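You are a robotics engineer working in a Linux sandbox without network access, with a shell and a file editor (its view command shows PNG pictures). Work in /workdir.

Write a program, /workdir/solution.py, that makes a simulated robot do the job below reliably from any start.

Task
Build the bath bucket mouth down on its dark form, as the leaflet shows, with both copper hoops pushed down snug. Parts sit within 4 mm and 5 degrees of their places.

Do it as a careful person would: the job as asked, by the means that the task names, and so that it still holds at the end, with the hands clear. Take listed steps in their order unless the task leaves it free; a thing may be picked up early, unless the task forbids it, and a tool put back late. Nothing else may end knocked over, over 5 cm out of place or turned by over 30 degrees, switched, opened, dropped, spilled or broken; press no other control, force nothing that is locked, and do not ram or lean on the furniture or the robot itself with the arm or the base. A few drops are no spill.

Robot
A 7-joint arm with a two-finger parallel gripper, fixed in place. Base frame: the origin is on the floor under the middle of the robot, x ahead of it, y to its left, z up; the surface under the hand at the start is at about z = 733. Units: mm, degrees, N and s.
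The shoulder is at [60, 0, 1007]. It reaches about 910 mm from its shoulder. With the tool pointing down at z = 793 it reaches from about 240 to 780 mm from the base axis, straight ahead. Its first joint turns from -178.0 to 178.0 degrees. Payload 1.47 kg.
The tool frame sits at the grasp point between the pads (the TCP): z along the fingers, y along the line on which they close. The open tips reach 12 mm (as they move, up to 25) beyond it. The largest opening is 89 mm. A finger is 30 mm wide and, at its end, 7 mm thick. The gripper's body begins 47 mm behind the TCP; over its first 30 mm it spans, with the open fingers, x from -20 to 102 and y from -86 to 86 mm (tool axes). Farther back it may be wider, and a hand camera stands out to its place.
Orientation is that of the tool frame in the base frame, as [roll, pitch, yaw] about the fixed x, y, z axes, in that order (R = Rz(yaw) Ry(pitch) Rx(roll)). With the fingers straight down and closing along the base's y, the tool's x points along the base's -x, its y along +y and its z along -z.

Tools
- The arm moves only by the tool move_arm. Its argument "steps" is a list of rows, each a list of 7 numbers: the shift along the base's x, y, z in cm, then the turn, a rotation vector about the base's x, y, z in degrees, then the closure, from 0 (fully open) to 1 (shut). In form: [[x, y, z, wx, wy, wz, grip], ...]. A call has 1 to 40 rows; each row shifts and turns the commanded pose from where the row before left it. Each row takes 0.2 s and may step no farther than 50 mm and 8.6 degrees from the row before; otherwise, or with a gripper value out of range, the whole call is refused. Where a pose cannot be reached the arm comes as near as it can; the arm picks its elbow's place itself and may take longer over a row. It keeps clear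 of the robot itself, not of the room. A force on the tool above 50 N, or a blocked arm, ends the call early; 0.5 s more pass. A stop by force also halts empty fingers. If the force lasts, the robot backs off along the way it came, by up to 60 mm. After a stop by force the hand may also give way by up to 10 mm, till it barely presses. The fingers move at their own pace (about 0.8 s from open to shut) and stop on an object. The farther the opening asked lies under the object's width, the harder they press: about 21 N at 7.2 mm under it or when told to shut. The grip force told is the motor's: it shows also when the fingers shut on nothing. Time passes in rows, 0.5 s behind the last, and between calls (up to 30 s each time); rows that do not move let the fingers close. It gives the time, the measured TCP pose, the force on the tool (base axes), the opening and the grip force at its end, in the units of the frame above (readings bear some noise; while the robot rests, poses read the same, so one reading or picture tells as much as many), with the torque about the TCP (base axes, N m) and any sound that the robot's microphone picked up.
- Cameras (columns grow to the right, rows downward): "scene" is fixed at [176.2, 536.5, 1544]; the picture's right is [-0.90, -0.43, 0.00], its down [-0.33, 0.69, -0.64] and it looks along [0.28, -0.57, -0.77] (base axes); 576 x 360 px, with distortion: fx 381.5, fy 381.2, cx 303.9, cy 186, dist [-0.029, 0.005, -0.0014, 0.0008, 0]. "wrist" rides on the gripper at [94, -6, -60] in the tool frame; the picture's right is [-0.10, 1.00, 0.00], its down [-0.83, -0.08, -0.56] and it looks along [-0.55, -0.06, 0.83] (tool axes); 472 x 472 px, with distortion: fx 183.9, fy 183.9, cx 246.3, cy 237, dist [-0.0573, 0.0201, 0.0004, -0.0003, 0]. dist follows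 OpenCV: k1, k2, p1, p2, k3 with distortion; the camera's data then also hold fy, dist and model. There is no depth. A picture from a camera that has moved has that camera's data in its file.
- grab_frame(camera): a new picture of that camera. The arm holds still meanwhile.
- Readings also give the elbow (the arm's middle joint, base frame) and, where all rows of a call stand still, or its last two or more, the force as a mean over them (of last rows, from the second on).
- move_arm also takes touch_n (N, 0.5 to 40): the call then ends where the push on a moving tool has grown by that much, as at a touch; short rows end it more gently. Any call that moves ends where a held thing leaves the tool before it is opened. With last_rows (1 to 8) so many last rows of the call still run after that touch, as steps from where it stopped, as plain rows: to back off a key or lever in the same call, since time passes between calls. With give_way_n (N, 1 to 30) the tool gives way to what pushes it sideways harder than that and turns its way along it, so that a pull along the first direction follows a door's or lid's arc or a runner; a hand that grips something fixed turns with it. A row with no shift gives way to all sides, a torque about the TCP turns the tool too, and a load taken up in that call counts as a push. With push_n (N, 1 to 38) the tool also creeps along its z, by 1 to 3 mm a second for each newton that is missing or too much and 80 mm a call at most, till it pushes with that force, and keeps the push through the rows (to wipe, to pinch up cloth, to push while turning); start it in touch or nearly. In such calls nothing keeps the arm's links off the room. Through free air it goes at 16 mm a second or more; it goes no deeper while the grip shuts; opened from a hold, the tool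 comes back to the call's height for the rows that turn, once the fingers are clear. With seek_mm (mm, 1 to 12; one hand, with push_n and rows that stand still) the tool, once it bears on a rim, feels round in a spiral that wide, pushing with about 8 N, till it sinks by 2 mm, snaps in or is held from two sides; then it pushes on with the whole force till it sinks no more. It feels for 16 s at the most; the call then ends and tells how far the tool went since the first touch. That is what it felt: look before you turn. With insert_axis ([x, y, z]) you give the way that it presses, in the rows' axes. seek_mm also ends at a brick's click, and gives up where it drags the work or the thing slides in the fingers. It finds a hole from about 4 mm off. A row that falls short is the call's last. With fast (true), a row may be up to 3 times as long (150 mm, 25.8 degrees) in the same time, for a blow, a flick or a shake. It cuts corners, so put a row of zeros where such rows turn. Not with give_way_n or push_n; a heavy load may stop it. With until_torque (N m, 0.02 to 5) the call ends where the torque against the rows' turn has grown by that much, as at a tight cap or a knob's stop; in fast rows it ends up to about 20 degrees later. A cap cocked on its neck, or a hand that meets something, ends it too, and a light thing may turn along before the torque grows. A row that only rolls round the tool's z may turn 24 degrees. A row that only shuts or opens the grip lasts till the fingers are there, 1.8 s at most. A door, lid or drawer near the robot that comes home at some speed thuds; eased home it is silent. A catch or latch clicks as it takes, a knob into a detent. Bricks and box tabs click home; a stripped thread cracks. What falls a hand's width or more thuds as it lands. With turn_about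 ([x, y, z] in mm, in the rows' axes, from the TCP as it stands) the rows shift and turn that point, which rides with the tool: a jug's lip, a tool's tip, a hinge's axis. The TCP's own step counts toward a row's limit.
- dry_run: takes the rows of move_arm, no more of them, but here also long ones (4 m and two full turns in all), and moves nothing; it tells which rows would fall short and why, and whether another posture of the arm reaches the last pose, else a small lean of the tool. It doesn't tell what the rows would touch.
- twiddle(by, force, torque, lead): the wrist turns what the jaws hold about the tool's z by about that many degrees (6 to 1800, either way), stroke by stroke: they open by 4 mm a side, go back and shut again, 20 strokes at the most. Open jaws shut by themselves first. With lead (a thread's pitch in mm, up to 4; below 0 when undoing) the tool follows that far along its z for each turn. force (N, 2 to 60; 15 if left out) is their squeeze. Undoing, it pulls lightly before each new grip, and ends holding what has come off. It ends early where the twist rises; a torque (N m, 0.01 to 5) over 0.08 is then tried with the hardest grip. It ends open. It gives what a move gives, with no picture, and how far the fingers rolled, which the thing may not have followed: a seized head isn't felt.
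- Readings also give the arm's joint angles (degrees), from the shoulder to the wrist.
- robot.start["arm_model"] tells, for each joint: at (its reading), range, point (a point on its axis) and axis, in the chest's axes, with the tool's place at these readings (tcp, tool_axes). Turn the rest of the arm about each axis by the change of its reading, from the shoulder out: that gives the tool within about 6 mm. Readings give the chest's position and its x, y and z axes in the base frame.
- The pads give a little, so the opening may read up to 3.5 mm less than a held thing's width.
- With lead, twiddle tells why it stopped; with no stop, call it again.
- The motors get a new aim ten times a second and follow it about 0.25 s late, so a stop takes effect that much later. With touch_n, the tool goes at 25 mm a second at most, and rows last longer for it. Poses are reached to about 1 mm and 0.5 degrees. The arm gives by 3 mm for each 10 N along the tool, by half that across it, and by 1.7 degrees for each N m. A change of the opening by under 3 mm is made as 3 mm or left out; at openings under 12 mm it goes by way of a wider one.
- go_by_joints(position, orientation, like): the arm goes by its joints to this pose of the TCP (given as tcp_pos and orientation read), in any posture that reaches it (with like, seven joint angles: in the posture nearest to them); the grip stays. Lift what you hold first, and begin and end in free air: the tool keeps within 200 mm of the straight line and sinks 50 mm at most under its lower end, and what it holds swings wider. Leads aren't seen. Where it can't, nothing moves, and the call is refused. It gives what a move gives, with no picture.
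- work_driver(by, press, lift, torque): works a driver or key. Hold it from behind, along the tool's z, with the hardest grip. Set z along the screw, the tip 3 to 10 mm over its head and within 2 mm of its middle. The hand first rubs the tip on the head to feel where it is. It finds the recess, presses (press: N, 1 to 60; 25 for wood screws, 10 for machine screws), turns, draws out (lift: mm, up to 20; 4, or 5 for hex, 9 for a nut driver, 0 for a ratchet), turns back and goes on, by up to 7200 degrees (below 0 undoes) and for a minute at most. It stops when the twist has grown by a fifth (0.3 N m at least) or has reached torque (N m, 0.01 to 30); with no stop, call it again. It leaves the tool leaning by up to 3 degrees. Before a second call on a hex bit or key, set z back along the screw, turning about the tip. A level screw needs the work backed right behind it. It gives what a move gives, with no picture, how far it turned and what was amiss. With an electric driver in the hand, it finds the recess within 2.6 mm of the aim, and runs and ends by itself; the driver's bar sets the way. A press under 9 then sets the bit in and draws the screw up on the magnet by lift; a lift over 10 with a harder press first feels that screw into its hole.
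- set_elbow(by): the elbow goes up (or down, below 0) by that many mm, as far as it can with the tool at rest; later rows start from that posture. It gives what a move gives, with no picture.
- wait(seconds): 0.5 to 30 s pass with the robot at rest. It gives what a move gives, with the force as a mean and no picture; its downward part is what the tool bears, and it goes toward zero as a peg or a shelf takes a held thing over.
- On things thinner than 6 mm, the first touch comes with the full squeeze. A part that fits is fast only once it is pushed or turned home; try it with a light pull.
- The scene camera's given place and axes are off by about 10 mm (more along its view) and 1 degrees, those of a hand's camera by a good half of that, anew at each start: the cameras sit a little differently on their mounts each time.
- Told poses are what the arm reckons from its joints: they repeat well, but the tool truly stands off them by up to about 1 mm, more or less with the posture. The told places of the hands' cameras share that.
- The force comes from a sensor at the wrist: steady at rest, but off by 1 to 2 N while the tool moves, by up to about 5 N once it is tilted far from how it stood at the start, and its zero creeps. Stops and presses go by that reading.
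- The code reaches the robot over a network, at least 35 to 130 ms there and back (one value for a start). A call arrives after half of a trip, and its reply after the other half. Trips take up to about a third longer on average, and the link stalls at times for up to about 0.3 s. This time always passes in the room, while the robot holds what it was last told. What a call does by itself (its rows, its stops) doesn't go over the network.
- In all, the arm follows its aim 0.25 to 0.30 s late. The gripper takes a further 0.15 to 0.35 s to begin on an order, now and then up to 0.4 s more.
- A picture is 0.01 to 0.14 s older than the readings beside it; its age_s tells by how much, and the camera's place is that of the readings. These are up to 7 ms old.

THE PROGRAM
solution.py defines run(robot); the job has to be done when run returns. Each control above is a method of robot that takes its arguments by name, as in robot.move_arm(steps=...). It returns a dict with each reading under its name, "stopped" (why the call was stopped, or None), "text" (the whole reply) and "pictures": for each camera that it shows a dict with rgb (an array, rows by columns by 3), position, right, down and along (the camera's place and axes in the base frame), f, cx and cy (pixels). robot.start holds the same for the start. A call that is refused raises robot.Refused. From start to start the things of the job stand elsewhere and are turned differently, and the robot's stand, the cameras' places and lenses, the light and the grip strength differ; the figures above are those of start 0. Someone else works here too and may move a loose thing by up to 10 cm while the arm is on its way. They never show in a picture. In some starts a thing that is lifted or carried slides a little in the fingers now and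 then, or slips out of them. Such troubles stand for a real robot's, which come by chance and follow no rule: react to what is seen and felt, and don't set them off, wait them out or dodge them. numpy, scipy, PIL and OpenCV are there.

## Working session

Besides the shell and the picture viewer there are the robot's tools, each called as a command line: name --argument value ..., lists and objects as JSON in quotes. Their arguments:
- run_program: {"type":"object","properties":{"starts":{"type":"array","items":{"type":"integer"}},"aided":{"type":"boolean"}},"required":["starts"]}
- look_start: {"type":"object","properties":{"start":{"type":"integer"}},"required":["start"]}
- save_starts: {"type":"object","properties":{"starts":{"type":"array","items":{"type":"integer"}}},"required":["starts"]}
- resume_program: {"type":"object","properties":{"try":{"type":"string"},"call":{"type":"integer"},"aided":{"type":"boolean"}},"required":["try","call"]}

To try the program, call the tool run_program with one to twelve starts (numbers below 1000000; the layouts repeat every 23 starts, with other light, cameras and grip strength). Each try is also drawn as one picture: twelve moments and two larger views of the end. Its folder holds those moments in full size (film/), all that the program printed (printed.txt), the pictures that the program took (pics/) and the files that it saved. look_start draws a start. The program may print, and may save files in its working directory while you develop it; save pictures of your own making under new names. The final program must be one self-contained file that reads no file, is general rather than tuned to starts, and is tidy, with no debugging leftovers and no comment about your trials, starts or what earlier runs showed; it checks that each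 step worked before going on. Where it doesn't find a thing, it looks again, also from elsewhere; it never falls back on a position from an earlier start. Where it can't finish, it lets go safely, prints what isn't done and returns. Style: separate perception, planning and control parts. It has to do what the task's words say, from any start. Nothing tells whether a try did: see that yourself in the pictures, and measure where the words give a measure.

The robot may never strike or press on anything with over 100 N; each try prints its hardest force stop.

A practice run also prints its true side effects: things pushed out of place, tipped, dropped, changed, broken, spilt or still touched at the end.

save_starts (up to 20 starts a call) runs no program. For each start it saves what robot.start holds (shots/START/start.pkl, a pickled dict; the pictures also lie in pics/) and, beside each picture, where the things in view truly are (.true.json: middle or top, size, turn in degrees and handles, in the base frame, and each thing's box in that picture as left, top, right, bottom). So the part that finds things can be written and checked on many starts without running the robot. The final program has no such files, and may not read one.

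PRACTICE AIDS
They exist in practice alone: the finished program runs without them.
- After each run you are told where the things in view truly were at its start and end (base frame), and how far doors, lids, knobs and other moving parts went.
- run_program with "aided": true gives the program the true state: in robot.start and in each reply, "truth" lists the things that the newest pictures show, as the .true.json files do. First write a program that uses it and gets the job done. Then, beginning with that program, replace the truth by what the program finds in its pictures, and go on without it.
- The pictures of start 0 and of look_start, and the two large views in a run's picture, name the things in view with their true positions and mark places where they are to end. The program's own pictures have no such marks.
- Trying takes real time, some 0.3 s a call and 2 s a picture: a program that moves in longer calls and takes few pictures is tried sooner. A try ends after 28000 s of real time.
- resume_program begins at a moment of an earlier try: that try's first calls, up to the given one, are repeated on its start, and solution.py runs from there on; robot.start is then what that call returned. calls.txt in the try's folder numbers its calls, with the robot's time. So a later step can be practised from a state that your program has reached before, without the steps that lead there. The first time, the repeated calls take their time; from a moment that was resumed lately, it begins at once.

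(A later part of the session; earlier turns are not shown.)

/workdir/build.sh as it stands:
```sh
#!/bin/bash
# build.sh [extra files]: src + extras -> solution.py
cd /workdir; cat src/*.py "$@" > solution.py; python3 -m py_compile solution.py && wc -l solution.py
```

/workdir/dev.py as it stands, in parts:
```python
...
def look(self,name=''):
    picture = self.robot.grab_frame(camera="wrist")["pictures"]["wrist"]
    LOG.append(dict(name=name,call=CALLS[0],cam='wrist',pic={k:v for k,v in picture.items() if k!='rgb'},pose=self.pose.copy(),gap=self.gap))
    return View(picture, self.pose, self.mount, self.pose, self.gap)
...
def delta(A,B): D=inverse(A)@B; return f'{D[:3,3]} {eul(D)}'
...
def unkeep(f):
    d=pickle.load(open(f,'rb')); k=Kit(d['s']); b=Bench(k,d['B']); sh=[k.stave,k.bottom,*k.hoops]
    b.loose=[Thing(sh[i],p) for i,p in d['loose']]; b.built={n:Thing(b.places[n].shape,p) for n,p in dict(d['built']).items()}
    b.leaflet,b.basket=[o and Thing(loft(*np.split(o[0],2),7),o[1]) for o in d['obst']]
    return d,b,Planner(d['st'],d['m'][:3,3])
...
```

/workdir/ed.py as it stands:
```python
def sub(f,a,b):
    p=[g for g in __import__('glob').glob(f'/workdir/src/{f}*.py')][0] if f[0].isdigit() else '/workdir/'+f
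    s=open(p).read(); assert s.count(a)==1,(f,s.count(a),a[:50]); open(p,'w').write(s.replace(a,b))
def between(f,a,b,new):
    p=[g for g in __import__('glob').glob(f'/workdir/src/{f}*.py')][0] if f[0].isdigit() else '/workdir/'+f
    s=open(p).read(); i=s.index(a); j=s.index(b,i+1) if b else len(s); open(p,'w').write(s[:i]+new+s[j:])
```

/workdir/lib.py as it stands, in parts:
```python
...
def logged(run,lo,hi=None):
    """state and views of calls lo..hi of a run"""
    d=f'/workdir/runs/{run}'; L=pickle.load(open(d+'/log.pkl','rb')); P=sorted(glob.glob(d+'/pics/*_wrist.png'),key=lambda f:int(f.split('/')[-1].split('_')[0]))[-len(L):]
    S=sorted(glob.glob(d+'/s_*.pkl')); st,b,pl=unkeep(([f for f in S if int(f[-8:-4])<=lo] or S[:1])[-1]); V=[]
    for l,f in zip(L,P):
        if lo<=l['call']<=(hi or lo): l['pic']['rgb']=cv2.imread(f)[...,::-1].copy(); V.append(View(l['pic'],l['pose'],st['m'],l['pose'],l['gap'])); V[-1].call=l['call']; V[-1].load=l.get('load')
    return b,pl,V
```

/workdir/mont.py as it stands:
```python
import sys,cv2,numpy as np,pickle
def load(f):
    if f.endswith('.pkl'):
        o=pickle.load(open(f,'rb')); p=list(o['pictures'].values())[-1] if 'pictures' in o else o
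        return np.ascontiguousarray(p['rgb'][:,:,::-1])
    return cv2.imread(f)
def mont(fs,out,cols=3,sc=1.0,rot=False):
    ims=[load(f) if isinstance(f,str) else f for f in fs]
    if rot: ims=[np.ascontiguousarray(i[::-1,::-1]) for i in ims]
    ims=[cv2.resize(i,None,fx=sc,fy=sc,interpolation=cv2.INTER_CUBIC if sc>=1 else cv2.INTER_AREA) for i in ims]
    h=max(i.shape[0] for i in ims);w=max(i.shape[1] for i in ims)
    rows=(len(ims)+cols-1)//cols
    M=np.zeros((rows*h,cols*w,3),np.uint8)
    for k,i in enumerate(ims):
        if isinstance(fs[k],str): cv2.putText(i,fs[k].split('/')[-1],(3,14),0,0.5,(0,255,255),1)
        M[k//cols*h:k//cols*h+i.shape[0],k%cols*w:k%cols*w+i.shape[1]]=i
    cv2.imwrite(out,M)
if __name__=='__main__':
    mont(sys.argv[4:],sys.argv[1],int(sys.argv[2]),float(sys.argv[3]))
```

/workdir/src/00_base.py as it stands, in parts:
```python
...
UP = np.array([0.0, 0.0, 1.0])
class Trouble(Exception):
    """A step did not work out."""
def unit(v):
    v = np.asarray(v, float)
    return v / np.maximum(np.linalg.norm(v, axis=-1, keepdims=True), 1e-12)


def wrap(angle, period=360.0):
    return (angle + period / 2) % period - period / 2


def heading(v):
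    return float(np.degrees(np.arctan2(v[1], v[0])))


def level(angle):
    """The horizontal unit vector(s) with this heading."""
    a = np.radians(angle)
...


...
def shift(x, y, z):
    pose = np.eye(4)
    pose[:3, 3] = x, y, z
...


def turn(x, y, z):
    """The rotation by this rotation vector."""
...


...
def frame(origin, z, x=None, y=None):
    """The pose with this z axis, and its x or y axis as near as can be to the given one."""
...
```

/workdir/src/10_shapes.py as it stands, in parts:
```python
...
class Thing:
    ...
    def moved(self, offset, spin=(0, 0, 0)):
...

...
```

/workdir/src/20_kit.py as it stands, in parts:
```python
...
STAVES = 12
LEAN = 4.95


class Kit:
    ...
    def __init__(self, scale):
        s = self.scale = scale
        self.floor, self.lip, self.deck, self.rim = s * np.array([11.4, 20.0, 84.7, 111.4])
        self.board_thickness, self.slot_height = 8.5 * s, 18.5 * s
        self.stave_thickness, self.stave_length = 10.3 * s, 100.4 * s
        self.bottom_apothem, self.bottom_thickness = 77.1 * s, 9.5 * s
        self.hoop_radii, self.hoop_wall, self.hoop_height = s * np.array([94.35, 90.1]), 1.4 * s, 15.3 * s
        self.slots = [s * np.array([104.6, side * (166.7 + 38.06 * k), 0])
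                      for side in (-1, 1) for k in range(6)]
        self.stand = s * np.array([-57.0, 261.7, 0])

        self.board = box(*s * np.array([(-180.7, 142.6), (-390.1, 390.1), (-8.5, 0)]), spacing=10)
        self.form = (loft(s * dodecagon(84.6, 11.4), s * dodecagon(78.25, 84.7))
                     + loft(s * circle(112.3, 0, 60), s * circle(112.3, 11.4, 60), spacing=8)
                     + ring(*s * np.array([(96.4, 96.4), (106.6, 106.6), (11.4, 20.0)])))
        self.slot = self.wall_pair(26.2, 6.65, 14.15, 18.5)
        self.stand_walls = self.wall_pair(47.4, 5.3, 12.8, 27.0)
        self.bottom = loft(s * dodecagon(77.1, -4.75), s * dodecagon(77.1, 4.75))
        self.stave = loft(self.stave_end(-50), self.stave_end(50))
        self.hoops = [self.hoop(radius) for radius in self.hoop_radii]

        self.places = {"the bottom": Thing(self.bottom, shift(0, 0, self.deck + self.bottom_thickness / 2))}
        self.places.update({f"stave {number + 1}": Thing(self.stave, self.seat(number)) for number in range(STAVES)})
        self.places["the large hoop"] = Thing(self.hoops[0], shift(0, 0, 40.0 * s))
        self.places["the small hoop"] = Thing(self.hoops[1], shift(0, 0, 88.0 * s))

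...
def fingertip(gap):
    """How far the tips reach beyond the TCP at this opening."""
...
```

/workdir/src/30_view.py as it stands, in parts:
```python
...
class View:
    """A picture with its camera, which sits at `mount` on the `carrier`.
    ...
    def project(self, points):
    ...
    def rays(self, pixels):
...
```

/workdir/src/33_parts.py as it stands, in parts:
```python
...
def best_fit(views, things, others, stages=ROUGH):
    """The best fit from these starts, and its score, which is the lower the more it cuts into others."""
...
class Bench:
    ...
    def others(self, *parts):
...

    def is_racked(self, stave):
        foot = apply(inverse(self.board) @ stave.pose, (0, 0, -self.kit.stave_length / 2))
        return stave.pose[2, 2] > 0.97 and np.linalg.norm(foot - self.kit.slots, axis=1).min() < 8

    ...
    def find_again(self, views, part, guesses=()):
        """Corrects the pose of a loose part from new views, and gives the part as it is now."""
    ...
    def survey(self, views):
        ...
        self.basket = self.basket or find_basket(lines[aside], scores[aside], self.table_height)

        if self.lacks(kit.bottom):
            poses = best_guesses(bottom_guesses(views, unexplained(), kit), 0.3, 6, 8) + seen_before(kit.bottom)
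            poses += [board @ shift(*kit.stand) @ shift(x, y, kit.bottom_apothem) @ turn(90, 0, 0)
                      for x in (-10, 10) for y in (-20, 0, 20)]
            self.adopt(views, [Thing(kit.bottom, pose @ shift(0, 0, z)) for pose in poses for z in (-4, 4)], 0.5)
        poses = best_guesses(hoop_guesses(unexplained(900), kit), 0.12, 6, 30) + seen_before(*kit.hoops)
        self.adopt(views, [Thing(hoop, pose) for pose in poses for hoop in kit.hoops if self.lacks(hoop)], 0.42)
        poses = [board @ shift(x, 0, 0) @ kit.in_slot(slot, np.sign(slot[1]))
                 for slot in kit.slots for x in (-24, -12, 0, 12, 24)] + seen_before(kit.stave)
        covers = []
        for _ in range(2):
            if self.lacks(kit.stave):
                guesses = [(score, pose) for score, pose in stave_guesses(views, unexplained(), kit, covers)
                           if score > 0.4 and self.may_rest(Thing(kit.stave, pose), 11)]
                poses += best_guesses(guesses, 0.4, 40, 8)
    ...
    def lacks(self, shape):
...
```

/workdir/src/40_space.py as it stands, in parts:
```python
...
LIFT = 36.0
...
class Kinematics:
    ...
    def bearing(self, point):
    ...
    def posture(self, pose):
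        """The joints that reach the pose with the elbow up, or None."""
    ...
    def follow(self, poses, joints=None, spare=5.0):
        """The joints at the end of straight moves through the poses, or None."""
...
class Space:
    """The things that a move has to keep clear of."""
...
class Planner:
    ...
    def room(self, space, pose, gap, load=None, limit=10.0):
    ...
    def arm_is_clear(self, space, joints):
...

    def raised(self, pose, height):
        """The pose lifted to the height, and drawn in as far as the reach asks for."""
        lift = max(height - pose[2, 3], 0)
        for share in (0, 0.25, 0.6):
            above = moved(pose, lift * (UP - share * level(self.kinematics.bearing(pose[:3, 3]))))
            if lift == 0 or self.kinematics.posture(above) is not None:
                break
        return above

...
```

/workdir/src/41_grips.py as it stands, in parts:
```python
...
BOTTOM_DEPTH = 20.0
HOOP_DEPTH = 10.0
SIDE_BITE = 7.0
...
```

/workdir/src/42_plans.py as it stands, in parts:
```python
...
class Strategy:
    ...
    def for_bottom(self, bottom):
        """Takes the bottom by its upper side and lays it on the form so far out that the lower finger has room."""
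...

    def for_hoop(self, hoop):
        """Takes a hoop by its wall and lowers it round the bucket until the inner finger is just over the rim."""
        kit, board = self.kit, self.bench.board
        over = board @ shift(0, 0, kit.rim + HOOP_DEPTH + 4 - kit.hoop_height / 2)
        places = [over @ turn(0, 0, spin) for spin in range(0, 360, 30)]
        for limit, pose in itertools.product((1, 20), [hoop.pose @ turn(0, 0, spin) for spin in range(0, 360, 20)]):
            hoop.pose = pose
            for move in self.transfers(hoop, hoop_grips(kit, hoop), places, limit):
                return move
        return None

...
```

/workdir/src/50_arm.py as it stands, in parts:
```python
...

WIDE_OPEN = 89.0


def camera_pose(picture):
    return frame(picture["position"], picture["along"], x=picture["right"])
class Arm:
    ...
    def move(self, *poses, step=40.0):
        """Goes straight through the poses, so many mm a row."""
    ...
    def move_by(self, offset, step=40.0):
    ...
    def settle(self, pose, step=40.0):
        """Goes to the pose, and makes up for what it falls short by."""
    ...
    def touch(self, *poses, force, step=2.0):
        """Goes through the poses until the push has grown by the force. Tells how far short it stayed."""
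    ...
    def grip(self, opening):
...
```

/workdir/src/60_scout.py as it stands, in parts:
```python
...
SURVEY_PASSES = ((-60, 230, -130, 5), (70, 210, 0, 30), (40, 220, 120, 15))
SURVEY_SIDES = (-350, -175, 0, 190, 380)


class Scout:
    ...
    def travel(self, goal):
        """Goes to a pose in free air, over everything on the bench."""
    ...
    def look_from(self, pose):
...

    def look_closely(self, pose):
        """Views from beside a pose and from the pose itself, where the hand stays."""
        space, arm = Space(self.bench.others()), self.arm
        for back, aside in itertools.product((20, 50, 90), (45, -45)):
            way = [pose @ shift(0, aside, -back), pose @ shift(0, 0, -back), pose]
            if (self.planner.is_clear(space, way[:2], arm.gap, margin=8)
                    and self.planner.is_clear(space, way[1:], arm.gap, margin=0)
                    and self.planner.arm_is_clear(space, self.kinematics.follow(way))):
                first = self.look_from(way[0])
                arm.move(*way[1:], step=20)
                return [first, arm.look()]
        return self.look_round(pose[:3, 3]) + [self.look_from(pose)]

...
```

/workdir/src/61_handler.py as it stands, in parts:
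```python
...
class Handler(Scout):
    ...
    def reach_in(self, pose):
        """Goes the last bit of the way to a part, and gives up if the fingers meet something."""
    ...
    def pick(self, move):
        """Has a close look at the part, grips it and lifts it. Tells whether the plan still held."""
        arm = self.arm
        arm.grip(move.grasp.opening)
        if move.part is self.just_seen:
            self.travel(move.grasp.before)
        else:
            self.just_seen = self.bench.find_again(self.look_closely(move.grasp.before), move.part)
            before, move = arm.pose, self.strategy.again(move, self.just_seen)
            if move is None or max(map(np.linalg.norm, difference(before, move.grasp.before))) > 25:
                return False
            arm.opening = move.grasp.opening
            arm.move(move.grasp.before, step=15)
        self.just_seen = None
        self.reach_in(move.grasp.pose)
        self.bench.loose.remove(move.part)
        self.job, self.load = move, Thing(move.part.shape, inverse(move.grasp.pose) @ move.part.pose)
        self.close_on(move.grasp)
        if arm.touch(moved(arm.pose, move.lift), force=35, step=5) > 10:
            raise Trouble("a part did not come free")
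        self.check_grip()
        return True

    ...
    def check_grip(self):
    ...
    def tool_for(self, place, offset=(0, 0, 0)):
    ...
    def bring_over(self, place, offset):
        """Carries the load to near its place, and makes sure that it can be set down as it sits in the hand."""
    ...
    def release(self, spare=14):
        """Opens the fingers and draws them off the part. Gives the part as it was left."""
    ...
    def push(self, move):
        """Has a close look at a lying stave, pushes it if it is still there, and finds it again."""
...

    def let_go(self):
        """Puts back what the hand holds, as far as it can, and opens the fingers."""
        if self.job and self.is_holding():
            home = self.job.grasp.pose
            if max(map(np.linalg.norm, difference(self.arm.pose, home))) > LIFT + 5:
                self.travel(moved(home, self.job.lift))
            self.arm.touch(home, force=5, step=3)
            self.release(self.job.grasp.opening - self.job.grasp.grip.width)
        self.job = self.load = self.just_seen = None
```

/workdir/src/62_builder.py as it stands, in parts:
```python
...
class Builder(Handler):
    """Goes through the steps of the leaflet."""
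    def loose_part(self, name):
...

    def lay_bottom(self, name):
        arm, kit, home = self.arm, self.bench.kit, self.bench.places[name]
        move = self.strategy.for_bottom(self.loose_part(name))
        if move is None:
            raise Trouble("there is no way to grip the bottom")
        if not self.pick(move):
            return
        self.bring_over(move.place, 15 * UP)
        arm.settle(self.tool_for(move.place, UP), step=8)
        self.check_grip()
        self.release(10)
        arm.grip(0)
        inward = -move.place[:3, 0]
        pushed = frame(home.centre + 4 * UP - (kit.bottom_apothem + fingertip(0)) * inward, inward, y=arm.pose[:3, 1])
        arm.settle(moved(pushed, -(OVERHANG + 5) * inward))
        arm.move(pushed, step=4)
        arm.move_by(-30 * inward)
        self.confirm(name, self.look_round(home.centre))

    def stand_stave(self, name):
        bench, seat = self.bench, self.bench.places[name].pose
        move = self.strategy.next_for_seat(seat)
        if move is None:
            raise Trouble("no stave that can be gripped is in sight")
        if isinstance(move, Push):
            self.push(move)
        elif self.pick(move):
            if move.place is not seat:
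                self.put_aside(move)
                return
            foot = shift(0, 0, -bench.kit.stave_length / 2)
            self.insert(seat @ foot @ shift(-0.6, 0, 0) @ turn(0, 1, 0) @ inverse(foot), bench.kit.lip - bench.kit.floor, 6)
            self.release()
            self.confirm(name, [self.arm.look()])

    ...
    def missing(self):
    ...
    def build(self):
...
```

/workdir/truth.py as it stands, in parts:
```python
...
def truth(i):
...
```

View /workdir/v/p.png

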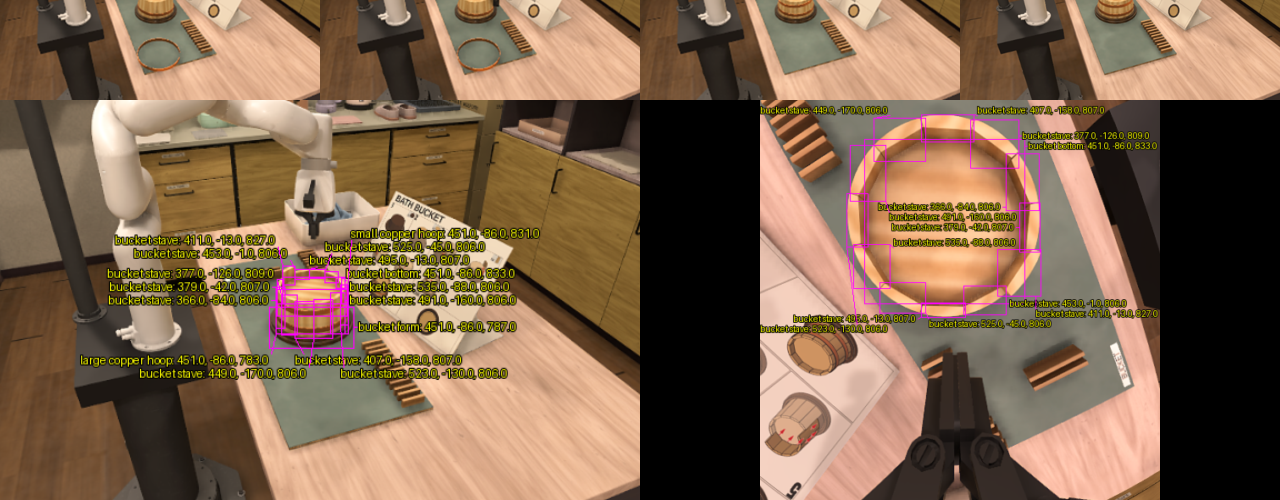

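```bash
cd /workdir && cat ed.py && python - <<'E'
from ed import *
sub('60_scout','''    def look_closely(self, pose):''','''    def beside_form(self, side, radius, height):
        """The tool pointing down beside the form's axis, its camera outward; side 0 is the far one."""
        centre = self.bench.board[:3, 3]
        outward = level(self.kinematics.bearing(centre) - side)
        return frame(centre + radius * outward + height * UP, -UP, x=outward)

    def look_at_form(self):
        """Slanting views of what stands on the form, from all round and between the open fingers."""
        space, views = Space(self.bench.others()), []
        for side in FORM_SIDES[::1 if self.arm.joints[6] < 0 else -1]:
            poses = (self.beside_form(side, radius, 175) for radius in (130, 100, 70, 40))
            for pose in itertools.islice((pose for pose in poses if self.planner.can_hover(space, pose)), 1):
                self.travel(pose)
                if not views:
                    self.arm.grip(WIDE_OPEN)
                views.append(self.arm.look())
        return views

    def look_closely(self, pose):''')
sub('60_scout','''SURVEY_SIDES = (-350, -175, 0, 190, 380)
''','''SURVEY_SIDES = (-350, -175, 0, 190, 380)
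FORM_SIDES = (-150, -90, -30, 30, 90, 150)
''')
sub('50_arm','''WIDE_OPEN = 89.0


''','''
''')
sub('20_kit','''LEAN = 4.95
''','''LEAN = 4.95
WIDE_OPEN = 89.0
''')
sub('40_space','''    def raised(self, pose, height):''','''    def can_hover(self, space, pose):
        """Whether the open hand can be at this pose with room to spare."""
        return self.room(space, pose, WIDE_OPEN, limit=25) > 22 and self.arm_is_clear(space, self.kinematics.posture(pose))

    def raised(self, pose, height):''')
E
cat > x2.py <<'E'
def see(w):
    b=w.bench; V=w.look_at_form(); p=b.places['the bottom']; t,s=best_fit(V,[p,w.last],b.others(p)); w.last=t; print('bottom',round(s,2),delta(p.pose,t.pose)); return t
def drag(w,off,spin,force):
    a,b=w.arm,w.bench; k=b.kit
    c=w.beside_form(90,0,k.deck+k.bottom_thickness+fingertip(89))
    w.travel(moved(c,6*UP)); a.touch(moved(c,-6*UP),force=3,step=0.7); z=a.pose[2,3]-c[2,3]; f0=a.force
    g=moved(a.pose,-0.3*force*UP); a.move(g,moved(g,b.board[:3,:3]@off,spin*UP),step=1); print('drag',off,spin,round(z,1),f0,a.force,delta(g,a.pose)); a.move_by(20*UP)
def main(w):
    w.last=w.bench.places['the bottom']; see(w)
    for off,spin,f in (((4,0,0),0,8),((0,0,0),6,8),((-4,0,0),-6,16),((0,4,0),4,4)):
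        drag(w,np.array(off),spin,f); see(w)
    p=w.beside_form(90,130,130)@turn(0,-40,0); w.travel(p); v=w.arm.look(); pickle.dump((v.pose,w.bench.board,w.bench.kit.scale),open('end.pkl','wb'))
E
./build.sh dev.py x2.py; ls runs/028_start14/*.pkl | head -4
```

```text
def sub(f,a,b):
    p=[g for g in __import__('glob').glob(f'/workdir/src/{f}*.py')][0] if f[0].isdigit() else '/workdir/'+f
    s=open(p).read(); assert s.count(a)==1,(f,s.count(a),a[:50]); open(p,'w').write(s.replace(a,b))
def between(f,a,b,new):
    p=[g for g in __import__('glob').glob(f'/workdir/src/{f}*.py')][0] if f[0].isdigit() else '/workdir/'+f
    s=open(p).read(); i=s.index(a); j=s.index(b,i+1) if b else len(s); open(p,'w').write(s[:i]+new+s[j:])
2027 solution.py
runs/028_start14/full.pkl
runs/028_start14/log.pkl
runs/028_start14/s_0057.pkl
runs/028_start14/s_0102.pkl
```

resume_program --try "028_start14" --call 102

```text
start 14: the program ran to its end; ended at 325 s after 123 calls; force stops 0; side effects: none; picture: runs/030_start14/film.png
truly, at the start (base frame, mm): bucket bottom middle [400.0, 175.0, 821.0], turned 179.0 degrees; bucket stave middle [558.0, 72.0, 794.0], turned 89.0 degrees; bucket stave middle [566.0, 110.0, 794.0], turned 88.0 degrees; bucket stave middle [649.0, 185.0, 741.0], turned 142.0 degrees; bucket stave middle [556.0, 172.0, 769.0], turned 177.0 degrees; bucket stave middle [561.0, 223.0, 794.0], turned 89.0 degrees; bucket stave middle [562.0, 261.0, 794.0], turned 89.0 degrees; bucket stave middle [551.0, -248.0, 794.0], turned -91.0 degrees; bucket stave middle [550.0, -287.0, 794.0], turned -91.0 degrees; bucket stave middle [455.0, -375.0, 761.0], turned 7.0 degrees; bucket stave middle [548.0, -361.0, 794.0], turned -91.0 degrees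; bucket stave middle [547.0, -399.0, 794.0], turned -91.0 degrees; bucket stave middle [546.0, -437.0, 794.0], turned -91.0 degrees; large copper hoop middle [400.0, 175.0, 752.0], turned 89.0 degrees; small copper hoop middle [350.0, -394.0, 752.0], turned -88.0 degrees; bucket form middle [450.0, -85.0, 787.0], turned -91.0 degrees
truly, at the end (base frame, mm): bucket bottom middle [453.0, -85.0, 833.0], turned 152.0 degrees; bucket stave middle [558.0, 72.0, 794.0], turned 89.0 degrees; bucket stave middle [566.0, 110.0, 794.0], turned 88.0 degrees; bucket stave middle [561.0, 223.0, 794.0], turned 89.0 degrees; bucket stave middle [562.0, 261.0, 794.0], turned 89.0 degrees; bucket stave middle [551.0, -248.0, 794.0], turned -91.0 degrees; bucket stave middle [550.0, -287.0, 794.0], turned -91.0 degrees; bucket stave middle [455.0, -375.0, 761.0], turned 7.0 degrees; bucket stave middle [548.0, -361.0, 794.0], turned -91.0 degrees; bucket stave middle [547.0, -399.0, 794.0], turned -91.0 degrees; bucket stave middle [546.0, -437.0, 794.0], turned -91.0 degrees; large copper hoop middle [400.0, 175.0, 752.0], turned 89.0 degrees; small copper hoop middle [350.0, -394.0, 752.0], turned -88.0 degrees; bucket form middle [450.0, -85.0, 787.0], turned -91.0 degrees; bucket work board middle [432.0, -85.0, 755.0], turned -91.0 degrees; bath bucket leaflet middle [760.0, -128.0, 869.0], turned -80.0 degrees
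resumed 028_start14/s_0102.pkl
bottom 0.81 [ 0.9 -0.  -0. ] [-0.   0.1  0.2]
drag [4 0 0] 0 -0.3 [ 0.4 -0.7  0.4] [-2.  -0.6  4.5] [-0.2 -3.6 -2.3] [ 0.  -0.1 -0. ]
bottom 0.83 [ 4.3 -0.3  0.2] [-0.   0.   0.2]
drag [0 0 0] 6 -0.4 [ 0.7 -0.7  0.4] [0.  0.1 4. ] [-0.4 -1.  -2.3] [ 0.  -0.3 -5.6]
bottom 0.81 [ 5.1 -0.5  0. ] [-0.  -0.   2.8]
drag [-4  0  0] -6 -0.5 [ 0.7 -0.1  0.2] [ 1.3 -0.6  6.5] [ 1.   1.8 -4.5] [0.3 0.  5.3]
bottom 0.82 [ 2.8 -0.1 -0.1] [-0.   0.1  2.5]
drag [0 4 0] 4 -0.4 [ 0.5 -0.3  0.8] [ 1.5 -1.7  2.7] [-3.2  0.6 -1.3] [-0.   0.4 -3.5]
bottom 0.82 [2.8 0.9 0.1] [0.  0.1 2.8]
```

```bash
cd /workdir && python -c "
import cv2
im=cv2.imread('runs/030_start14/film.png'); cv2.imwrite('v/p.png',cv2.resize(im[600:,760:1160],None,fx=2.4,fy=2.4,interpolation=cv2.INTER_CUBIC))"
```

```text
(no output)
```

View /workdir/v/p.png

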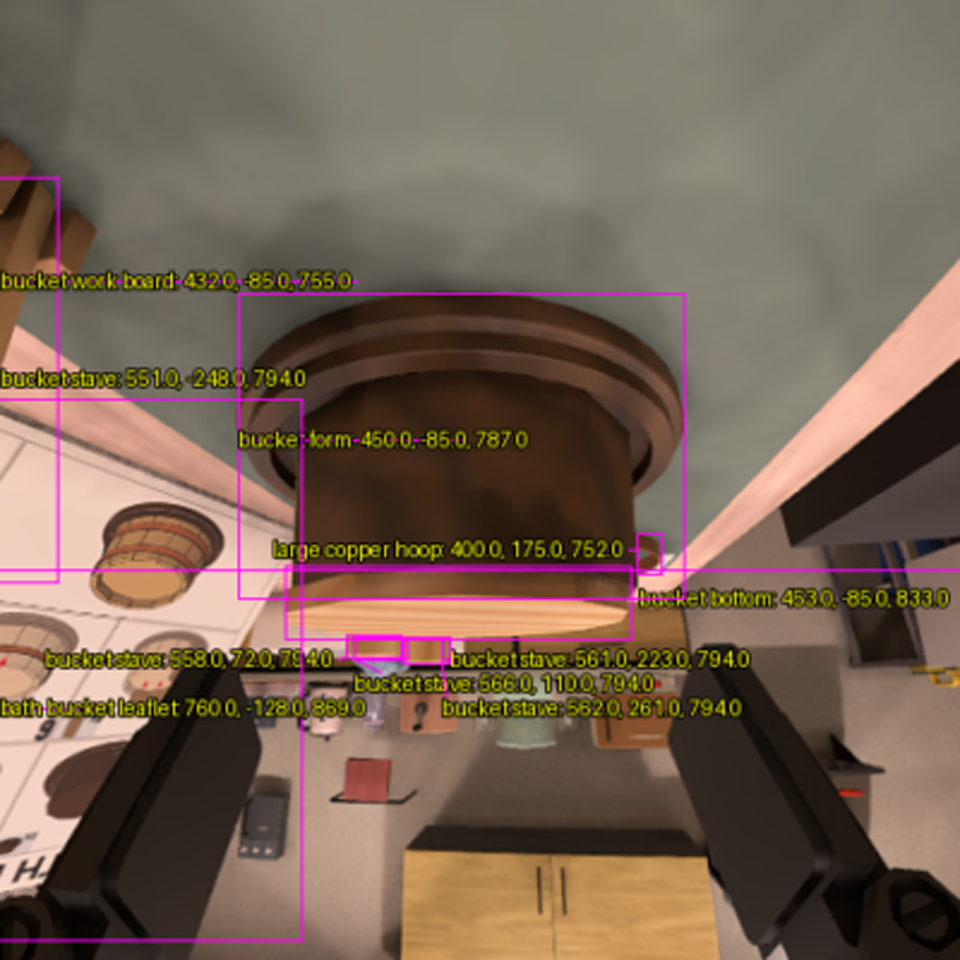

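```bash
cd /workdir && ls v | head -50; ls runs | tr '\n' ' ' | cut -c1-600; ls *.py | tr '\n' ' '
```

```text
a.png
all0.png
all1.png
maps.png
p.png
scene0.png
wrist0.png
003_start0 004_start0 005_start0 006_start0 006_start1 006_start10 006_start12 006_start14 006_start16 006_start2 006_start22 006_start4 006_start5 006_start6 006_start8 007_start12 008_start12 009_start12 010_start12 011_start12 012_start12 013_start12 014_start11 014_start13 014_start14 014_start15 014_start17 014_start18 014_start19 014_start20 014_start21 014_start3 014_start7 014_start9 015_start19 016_start19 017_start9 018_start9 019_start9 020_start12 020_start19 020_start2 021_start12 022_start12 023_start19 024_start19 025_start12 026_start12 027_start1 027_start19 027_start2 027_sta
c.py dev.py e1.py e2.py e3.py e4.py e5.py e6.py ed.py lib.py m1.py m2.py m3.py mont.py p.py solution.py t.py t2.py t3.py t4.py truth.py x1.py x2.py 
```

```bash
cd /workdir && cat > t4.py <<'E'
from lib import *
b,pl,V=logged('029_start14',537); v=V[0]; L=b.leaflet.pose; n=L[:3,0]
r=v.rays(np.array([264.,156])); P=v.eye+r*((L[:3,3]-v.eye)@n)/(r@n); print(P,n)
E
python t4.py
cat > x2.py <<'E'
def main(w):
    b=w.bench; L=b.leaflet.pose; n=L[:3,0]; a=w.arm; a.grip(89); out=[]
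    P=np.array(PP)
    for d,sh in ((110,40),(75,22)):
      for xd in (-UP,-UP+L[:3,1],-UP-L[:3,1],L[:3,1],-L[:3,1]):
        T=frame(P,n,x=xd)@shift(sh,0,-d)@turn(0,-9,0)@shift(*-a.mount[:3,3]); sp=Space(b.others())
        if w.planner.room(sp,T,89)>5 and w.planner.arm_is_clear(sp,w.kinematics.posture(T)):
            v=w.look_from(T); print(d,xd,CALLS); break
E
sed -i "s/PP/$(python t4.py | python -c "import sys,re; print([float(x) for x in re.findall(r'-?\d+\.?\d*',sys.stdin.read())[:3]])")/" x2.py; ./build.sh dev.py x2.py
```

```text
[673.3 -39.9 788.5] [ 0.9  0.2 -0.5]
2023 solution.py
```

resume_program --try "028_start14" --call 102

```text
start 14: the program ran to its end; ended at 181 s after 5 calls; force stops 0; side effects: none; picture: runs/031_start14/film.png
truly, at the start (base frame, mm): bucket bottom middle [400.0, 175.0, 821.0], turned 179.0 degrees; bucket stave middle [558.0, 72.0, 794.0], turned 89.0 degrees; bucket stave middle [566.0, 110.0, 794.0], turned 88.0 degrees; bucket stave middle [649.0, 185.0, 741.0], turned 142.0 degrees; bucket stave middle [556.0, 172.0, 769.0], turned 177.0 degrees; bucket stave middle [561.0, 223.0, 794.0], turned 89.0 degrees; bucket stave middle [562.0, 261.0, 794.0], turned 89.0 degrees; bucket stave middle [551.0, -248.0, 794.0], turned -91.0 degrees; bucket stave middle [550.0, -287.0, 794.0], turned -91.0 degrees; bucket stave middle [455.0, -375.0, 761.0], turned 7.0 degrees; bucket stave middle [548.0, -361.0, 794.0], turned -91.0 degrees; bucket stave middle [547.0, -399.0, 794.0], turned -91.0 degrees; bucket stave middle [546.0, -437.0, 794.0], turned -91.0 degrees; large copper hoop middle [400.0, 175.0, 752.0], turned 89.0 degrees; small copper hoop middle [350.0, -394.0, 752.0], turned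 -88.0 degrees; bucket form middle [450.0, -85.0, 787.0], turned -91.0 degrees
truly, at the end (base frame, mm): bucket bottom middle [451.0, -85.0, 833.0], turned 149.0 degrees; bucket stave middle [558.0, 72.0, 794.0], turned 89.0 degrees; bucket stave middle [556.0, 172.0, 769.0], turned 177.0 degrees; bucket stave middle [551.0, -248.0, 794.0], turned -91.0 degrees; bucket stave middle [550.0, -287.0, 794.0], turned -91.0 degrees; bucket stave middle [455.0, -375.0, 761.0], turned 7.0 degrees; bucket stave middle [548.0, -361.0, 794.0], turned -91.0 degrees; bucket stave middle [547.0, -399.0, 794.0], turned -91.0 degrees; bucket stave middle [546.0, -437.0, 794.0], turned -91.0 degrees; large copper hoop middle [400.0, 175.0, 752.0], turned 89.0 degrees; small copper hoop middle [350.0, -394.0, 752.0], turned -88.0 degrees; bath bucket leaflet middle [760.0, -128.0, 869.0], turned -80.0 degrees; bucket form middle [450.0, -85.0, 787.0], turned -91.0 degrees; bucket work board middle [432.0, -85.0, 755.0], turned -91.0 degrees
resumed 028_start14/s_0102.pkl
75 [-0. -0. -1.] [107]
```

```bash
cd /workdir && cat > t4.py <<'E'
from lib import *
d='runs/031_start14'; st,b,pl=unkeep('runs/028_start14/s_0102.pkl'); l=pickle.load(open(d+'/log.pkl','rb'))[-1]
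l['pic']['rgb']=cv2.imread(sorted(glob.glob(d+'/pics/*_wrist.png'))[-1])[...,::-1].copy(); v=View(l['pic'],l['pose'],st['m'],l['pose'],l['gap'])
L=b.leaflet.pose; P=np.array([673.3,-39.9,788.5]); s=np.arange(-450,450)/10
G=P-s[None,:,None]*L[:3,1]-s[50:-50,None,None]*L[:3,2]
im=cv2.remap(v.rgb[...,::-1],np.float32(v.project(G)),None,cv2.INTER_LANCZOS4); cv2.imwrite('v/leaf.png',im)
E
python t4.py
```

```text
(no output)
```

View /workdir/v/leaf.png

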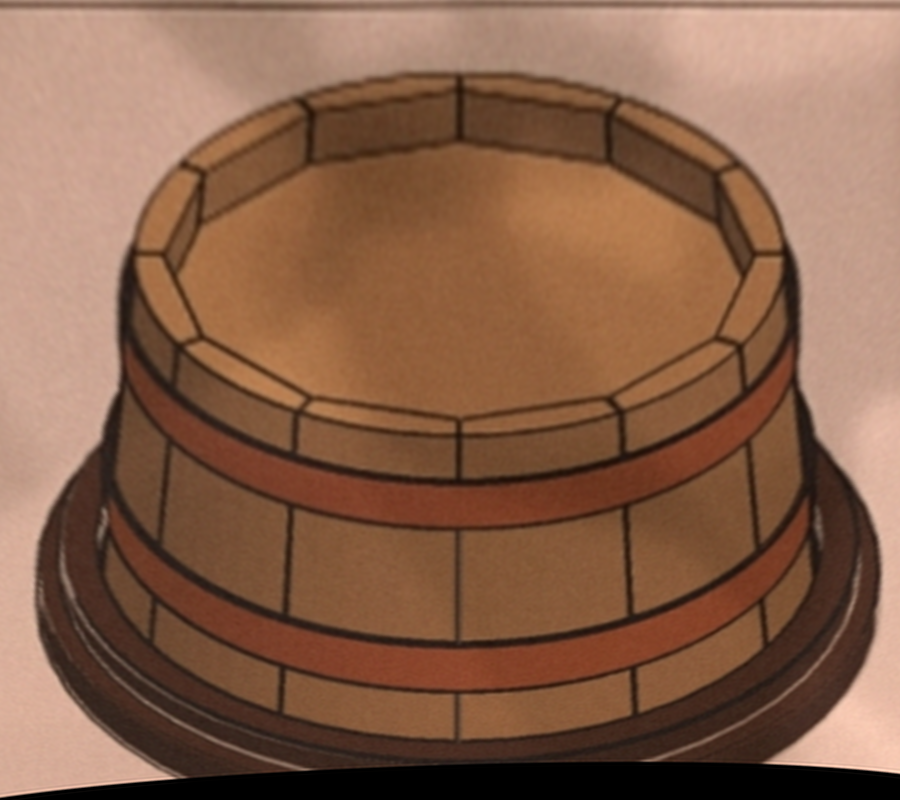

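```bash
cd /workdir && cat > t4.py <<'E'
from lib import *
im=cv2.imread('v/leaf.png').astype(float)
for x in (445,472):
    p=im[:,x-6:x+6,2].mean(1); d=np.gradient(ndimage.gaussian_filter1d(p,0.8))
    print([(y,int(d[y])) for y in range(50,760) if abs(d[y])>3 and abs(d[y])==np.abs(d[y-1:y+2]).max()])
R=[]
for i in range(23):
    t=truth(i); f=[x for x in t if x['name']=='bucket form']
    if f:
        f=f[0]; print(i,f['size'],f['foot_top_z'],*[(x['name'][:5],x['size'],x['foot_top_z']) for x in t if 'hoop' in x['name']]) if i<9 else 0
        for x in t:
            if 'hoop' in x['name']: R.append(('large' in x['name'],*np.array(x['size'])/f['size'][0]*224.6,x['foot_top_z'][0]-f['foot_top_z'][0],x['foot_top_z'][1]-f['foot_top_z'][0]))
R=np.array(R); print(R[R[:,0]>0].mean(0).round(2).tolist(),R[R[:,0]==0].mean(0).round(2).tolist())
E
python t4.py
```

```text
[(72, -12), (79, 8), (89, -5), (97, 3), (146, 6), (414, -12), (420, 11), (432, -15), (438, 8), (478, -13), (486, 14), (526, -11), (531, 13), (640, -19), (648, 18), (689, -17), (694, 20), (738, -19), (743, 5), (758, -6)]
[(72, -11), (79, 6), (86, -7), (145, 7), (414, -12), (421, 11), (432, -16), (438, 10), (478, -14), (486, 13), (525, -11), (531, 11), (640, -22), (648, 18), (689, -17), (694, 20), (738, -21), (743, 5), (759, -7)]
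0 [222.0, 222.0, 84.0] [741.0, 825.0] ('large', [189.0, 189.0, 15.0], [741.0, 756.0]) ('small', [181.0, 181.0, 15.0], [731.0, 764.0])
1 [227.0, 227.0, 86.0] [731.0, 817.0] ('large', [193.0, 193.0, 15.0], [731.0, 746.0]) ('small', [185.0, 185.0, 15.0], [731.0, 746.0])
2 [228.0, 228.0, 86.0] [729.0, 815.0] ('large', [194.0, 194.0, 15.0], [729.0, 744.0]) ('small', [186.0, 186.0, 15.0], [729.0, 744.0])
3 [218.0, 218.0, 82.0] [743.0, 825.0] ('large', [186.0, 186.0, 15.0], [743.0, 758.0]) ('small', [177.0, 177.0, 15.0], [743.0, 758.0])
4 [234.0, 234.0, 88.0] [733.0, 822.0] ('large', [199.0, 199.0, 16.0], [733.0, 749.0]) ('small', [191.0, 191.0, 16.0], [733.0, 749.0])
5 [223.0, 223.0, 84.0] [746.0, 830.0] ('large', [190.0, 190.0, 15.0], [746.0, 761.0]) ('small', [181.0, 181.0, 15.0], [746.0, 761.0])
6 [220.0, 220.0, 83.0] [741.0, 824.0] ('large', [187.0, 187.0, 15.0], [741.0, 756.0]) ('small', [179.0, 179.0, 15.0], [741.0, 756.0])
7 [222.0, 222.0, 84.0] [739.0, 823.0] ('large', [189.0, 189.0, 15.0], [739.0, 754.0]) ('small', [181.0, 181.0, 15.0], [739.0, 754.0])
8 [236.0, 236.0, 89.0] [736.0, 825.0] ('large', [201.0, 201.0, 16.0], [736.0, 752.0]) ('small', [192.0, 192.0, 16.0], [736.0, 752.0])
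[1.0, 191.31, 191.31, 15.23, 0.0, 15.38] [0.0, 182.77, 182.77, 15.23, -0.48, 15.76]
```

```bash
cd /workdir && python - <<'E'
from ed import *
sub('20_kit','shift(0, 0, 40.0 * s)','shift(0, 0, 41.2 * s)')
sub('20_kit','shift(0, 0, 88.0 * s)','shift(0, 0, 90.7 * s)')
sub('41_grips','HOOP_DEPTH = 10.0','HOOP_DEPTH = 8.0')
sub('42_plans','kit.rim + HOOP_DEPTH + 4 -','kit.rim + HOOP_DEPTH + 2 -')
sub('61_handler','force=35','force=10')
sub('33_parts','if self.lacks(hoop)], 0.42)','if self.lacks(hoop)], 0.38)')
sub('40_space','''    def can_hover(self''','''    def upright(self, space, tips, across):
        """The shut hand pointing down with its tips at a point, and the fingers' width along a direction."""
        for x in (across, -across):
            pose = frame(tips + fingertip(0) * UP, -UP, x=x)
            joints = self.kinematics.follow([moved(pose, LIFT * UP), pose])
            if self.room(space, pose, 0) > 0 and self.arm_is_clear(space, joints):
                return pose
        raise Trouble("the fingers have no room to push")

    def can_hover(self''')
sub('61_handler','''    def let_go(self):''','''    def poise(self, tips, across):
        """Brings the shut fingertips to a point from above, and gives the tool's pose there."""
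        pose = self.planner.upright(Space(self.bench.others()), tips, across)
        if self.arm.opening:
            self.arm.grip(0)
        self.travel(moved(pose, 15 * UP))
        self.reach_in(pose)
        return pose

    def let_go(self):''')
sub('42_plans','''    def for_hoop(self''','''    def nudge(self, offset, spin):
        """For a bottom that is off by this much: the outward normal of a side, a point on it, and how to push.

        A push through the middle shifts the bottom, and a slanting one turns it.
        """
        home = self.bench.places["the bottom"]
        outward = max(level(heading(home.pose[:3, 0]) + np.arange(0, 360, 30)), key=lambda side: side @ offset)
        along = np.cross(UP, outward)
        point = home.centre + offset + self.kit.bottom_apothem * outward
        if np.linalg.norm(offset) < 3 and abs(spin) > 1.2:
            stroke = 2.3 * np.clip(spin, -6, 6)
            return outward, point, -abs(stroke) * outward - stroke * along
        return outward, point + np.clip(self.kit.bottom_apothem * unit(offset) @ along, -13, 13) * along, -offset

    def for_hoop(self''')
between('62_builder','    def lay_bottom','    def stand_stave','''    def lay_bottom(self, name):
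        bottom, home = self.loose_part(name), self.bench.places[name]
        if abs(bottom.pose[2, 2]) > 0.99 and np.linalg.norm(bottom.centre - home.centre) < 75:
            self.centre_bottom(name, bottom)
            return
        move = self.strategy.for_bottom(bottom)
        if move is None:
            raise Trouble("there is no way to grip the bottom")
        if self.pick(move):
            self.bring_over(move.place, 15 * UP)
            self.arm.touch(self.tool_for(move.place, UP), force=5, step=4)
            self.check_grip()
            self.bench.loose.append(self.release(10))

    def centre_bottom(self, name, bottom):
        """Pushes the bottom by its sides until it lies true on the form."""
        bench, home = self.bench, self.bench.places[name]
        for slack in np.linspace(1.2, 2.2, 10):
            bottom = bench.find_again(self.look_at_form(), bottom, [home])
            offset = (bottom.centre - home.centre) * (1, 1, 0)
            spin = wrap(heading(bottom.pose[:3, 0]) - heading(home.pose[:3, 0]), 30)
            if max(np.linalg.norm(offset), abs(spin)) < slack:
                bench.build_in(name, bottom)
                return
            outward, point, stroke = self.strategy.nudge(offset, spin)
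            start = self.poise(point + (FINGER_WIDTH / 2 + 4) * outward - 2.2 * UP, outward)
            self.arm.move(moved(start, -4 * outward), step=4)
            self.arm.settle(moved(start, stroke - 4 * outward), step=4)
            self.arm.move_by(5 * outward)
        raise Trouble("the bottom could not be centred")

''')
sub('20_kit','WIDE_OPEN = 89.0\n','WIDE_OPEN = 89.0\nFINGER_WIDTH = 30.0\n')
sub('33_parts','''    def is_racked(self''','''    def build_in(self, name, part):
        self.loose.remove(part)
        self.built[name] = self.places[name]

    def is_racked(self''')
E
cat > x1.py <<'E'
def seehoop(w,name):
    b=w.bench; V=w.look_at_form(); p=b.places[name]
    t,s=best_fit(V,[p.moved(z*UP,(x,y,0)) for z in (-10,0,10,20) for x,y in ((0,0),(6,0),(-6,0),(0,6),(0,-6))],b.others(p))
    print(name[4:9],CALLS,round(s,2),delta(p.pose,t.pose))
old_fit=Builder.fit_hoop
def fh(w,name):
    if 'large' in name: w.look_at_form(); print('wall',CALLS)
    old_fit(w,name)
    if name in w.bench.built: seehoop(w,name)
Builder.fit_hoop=fh
def main(w):
    w.build(); print('missing',len(w.missing()))
E
./build.sh dev.py x1.py
```

```text
2076 solution.py
```

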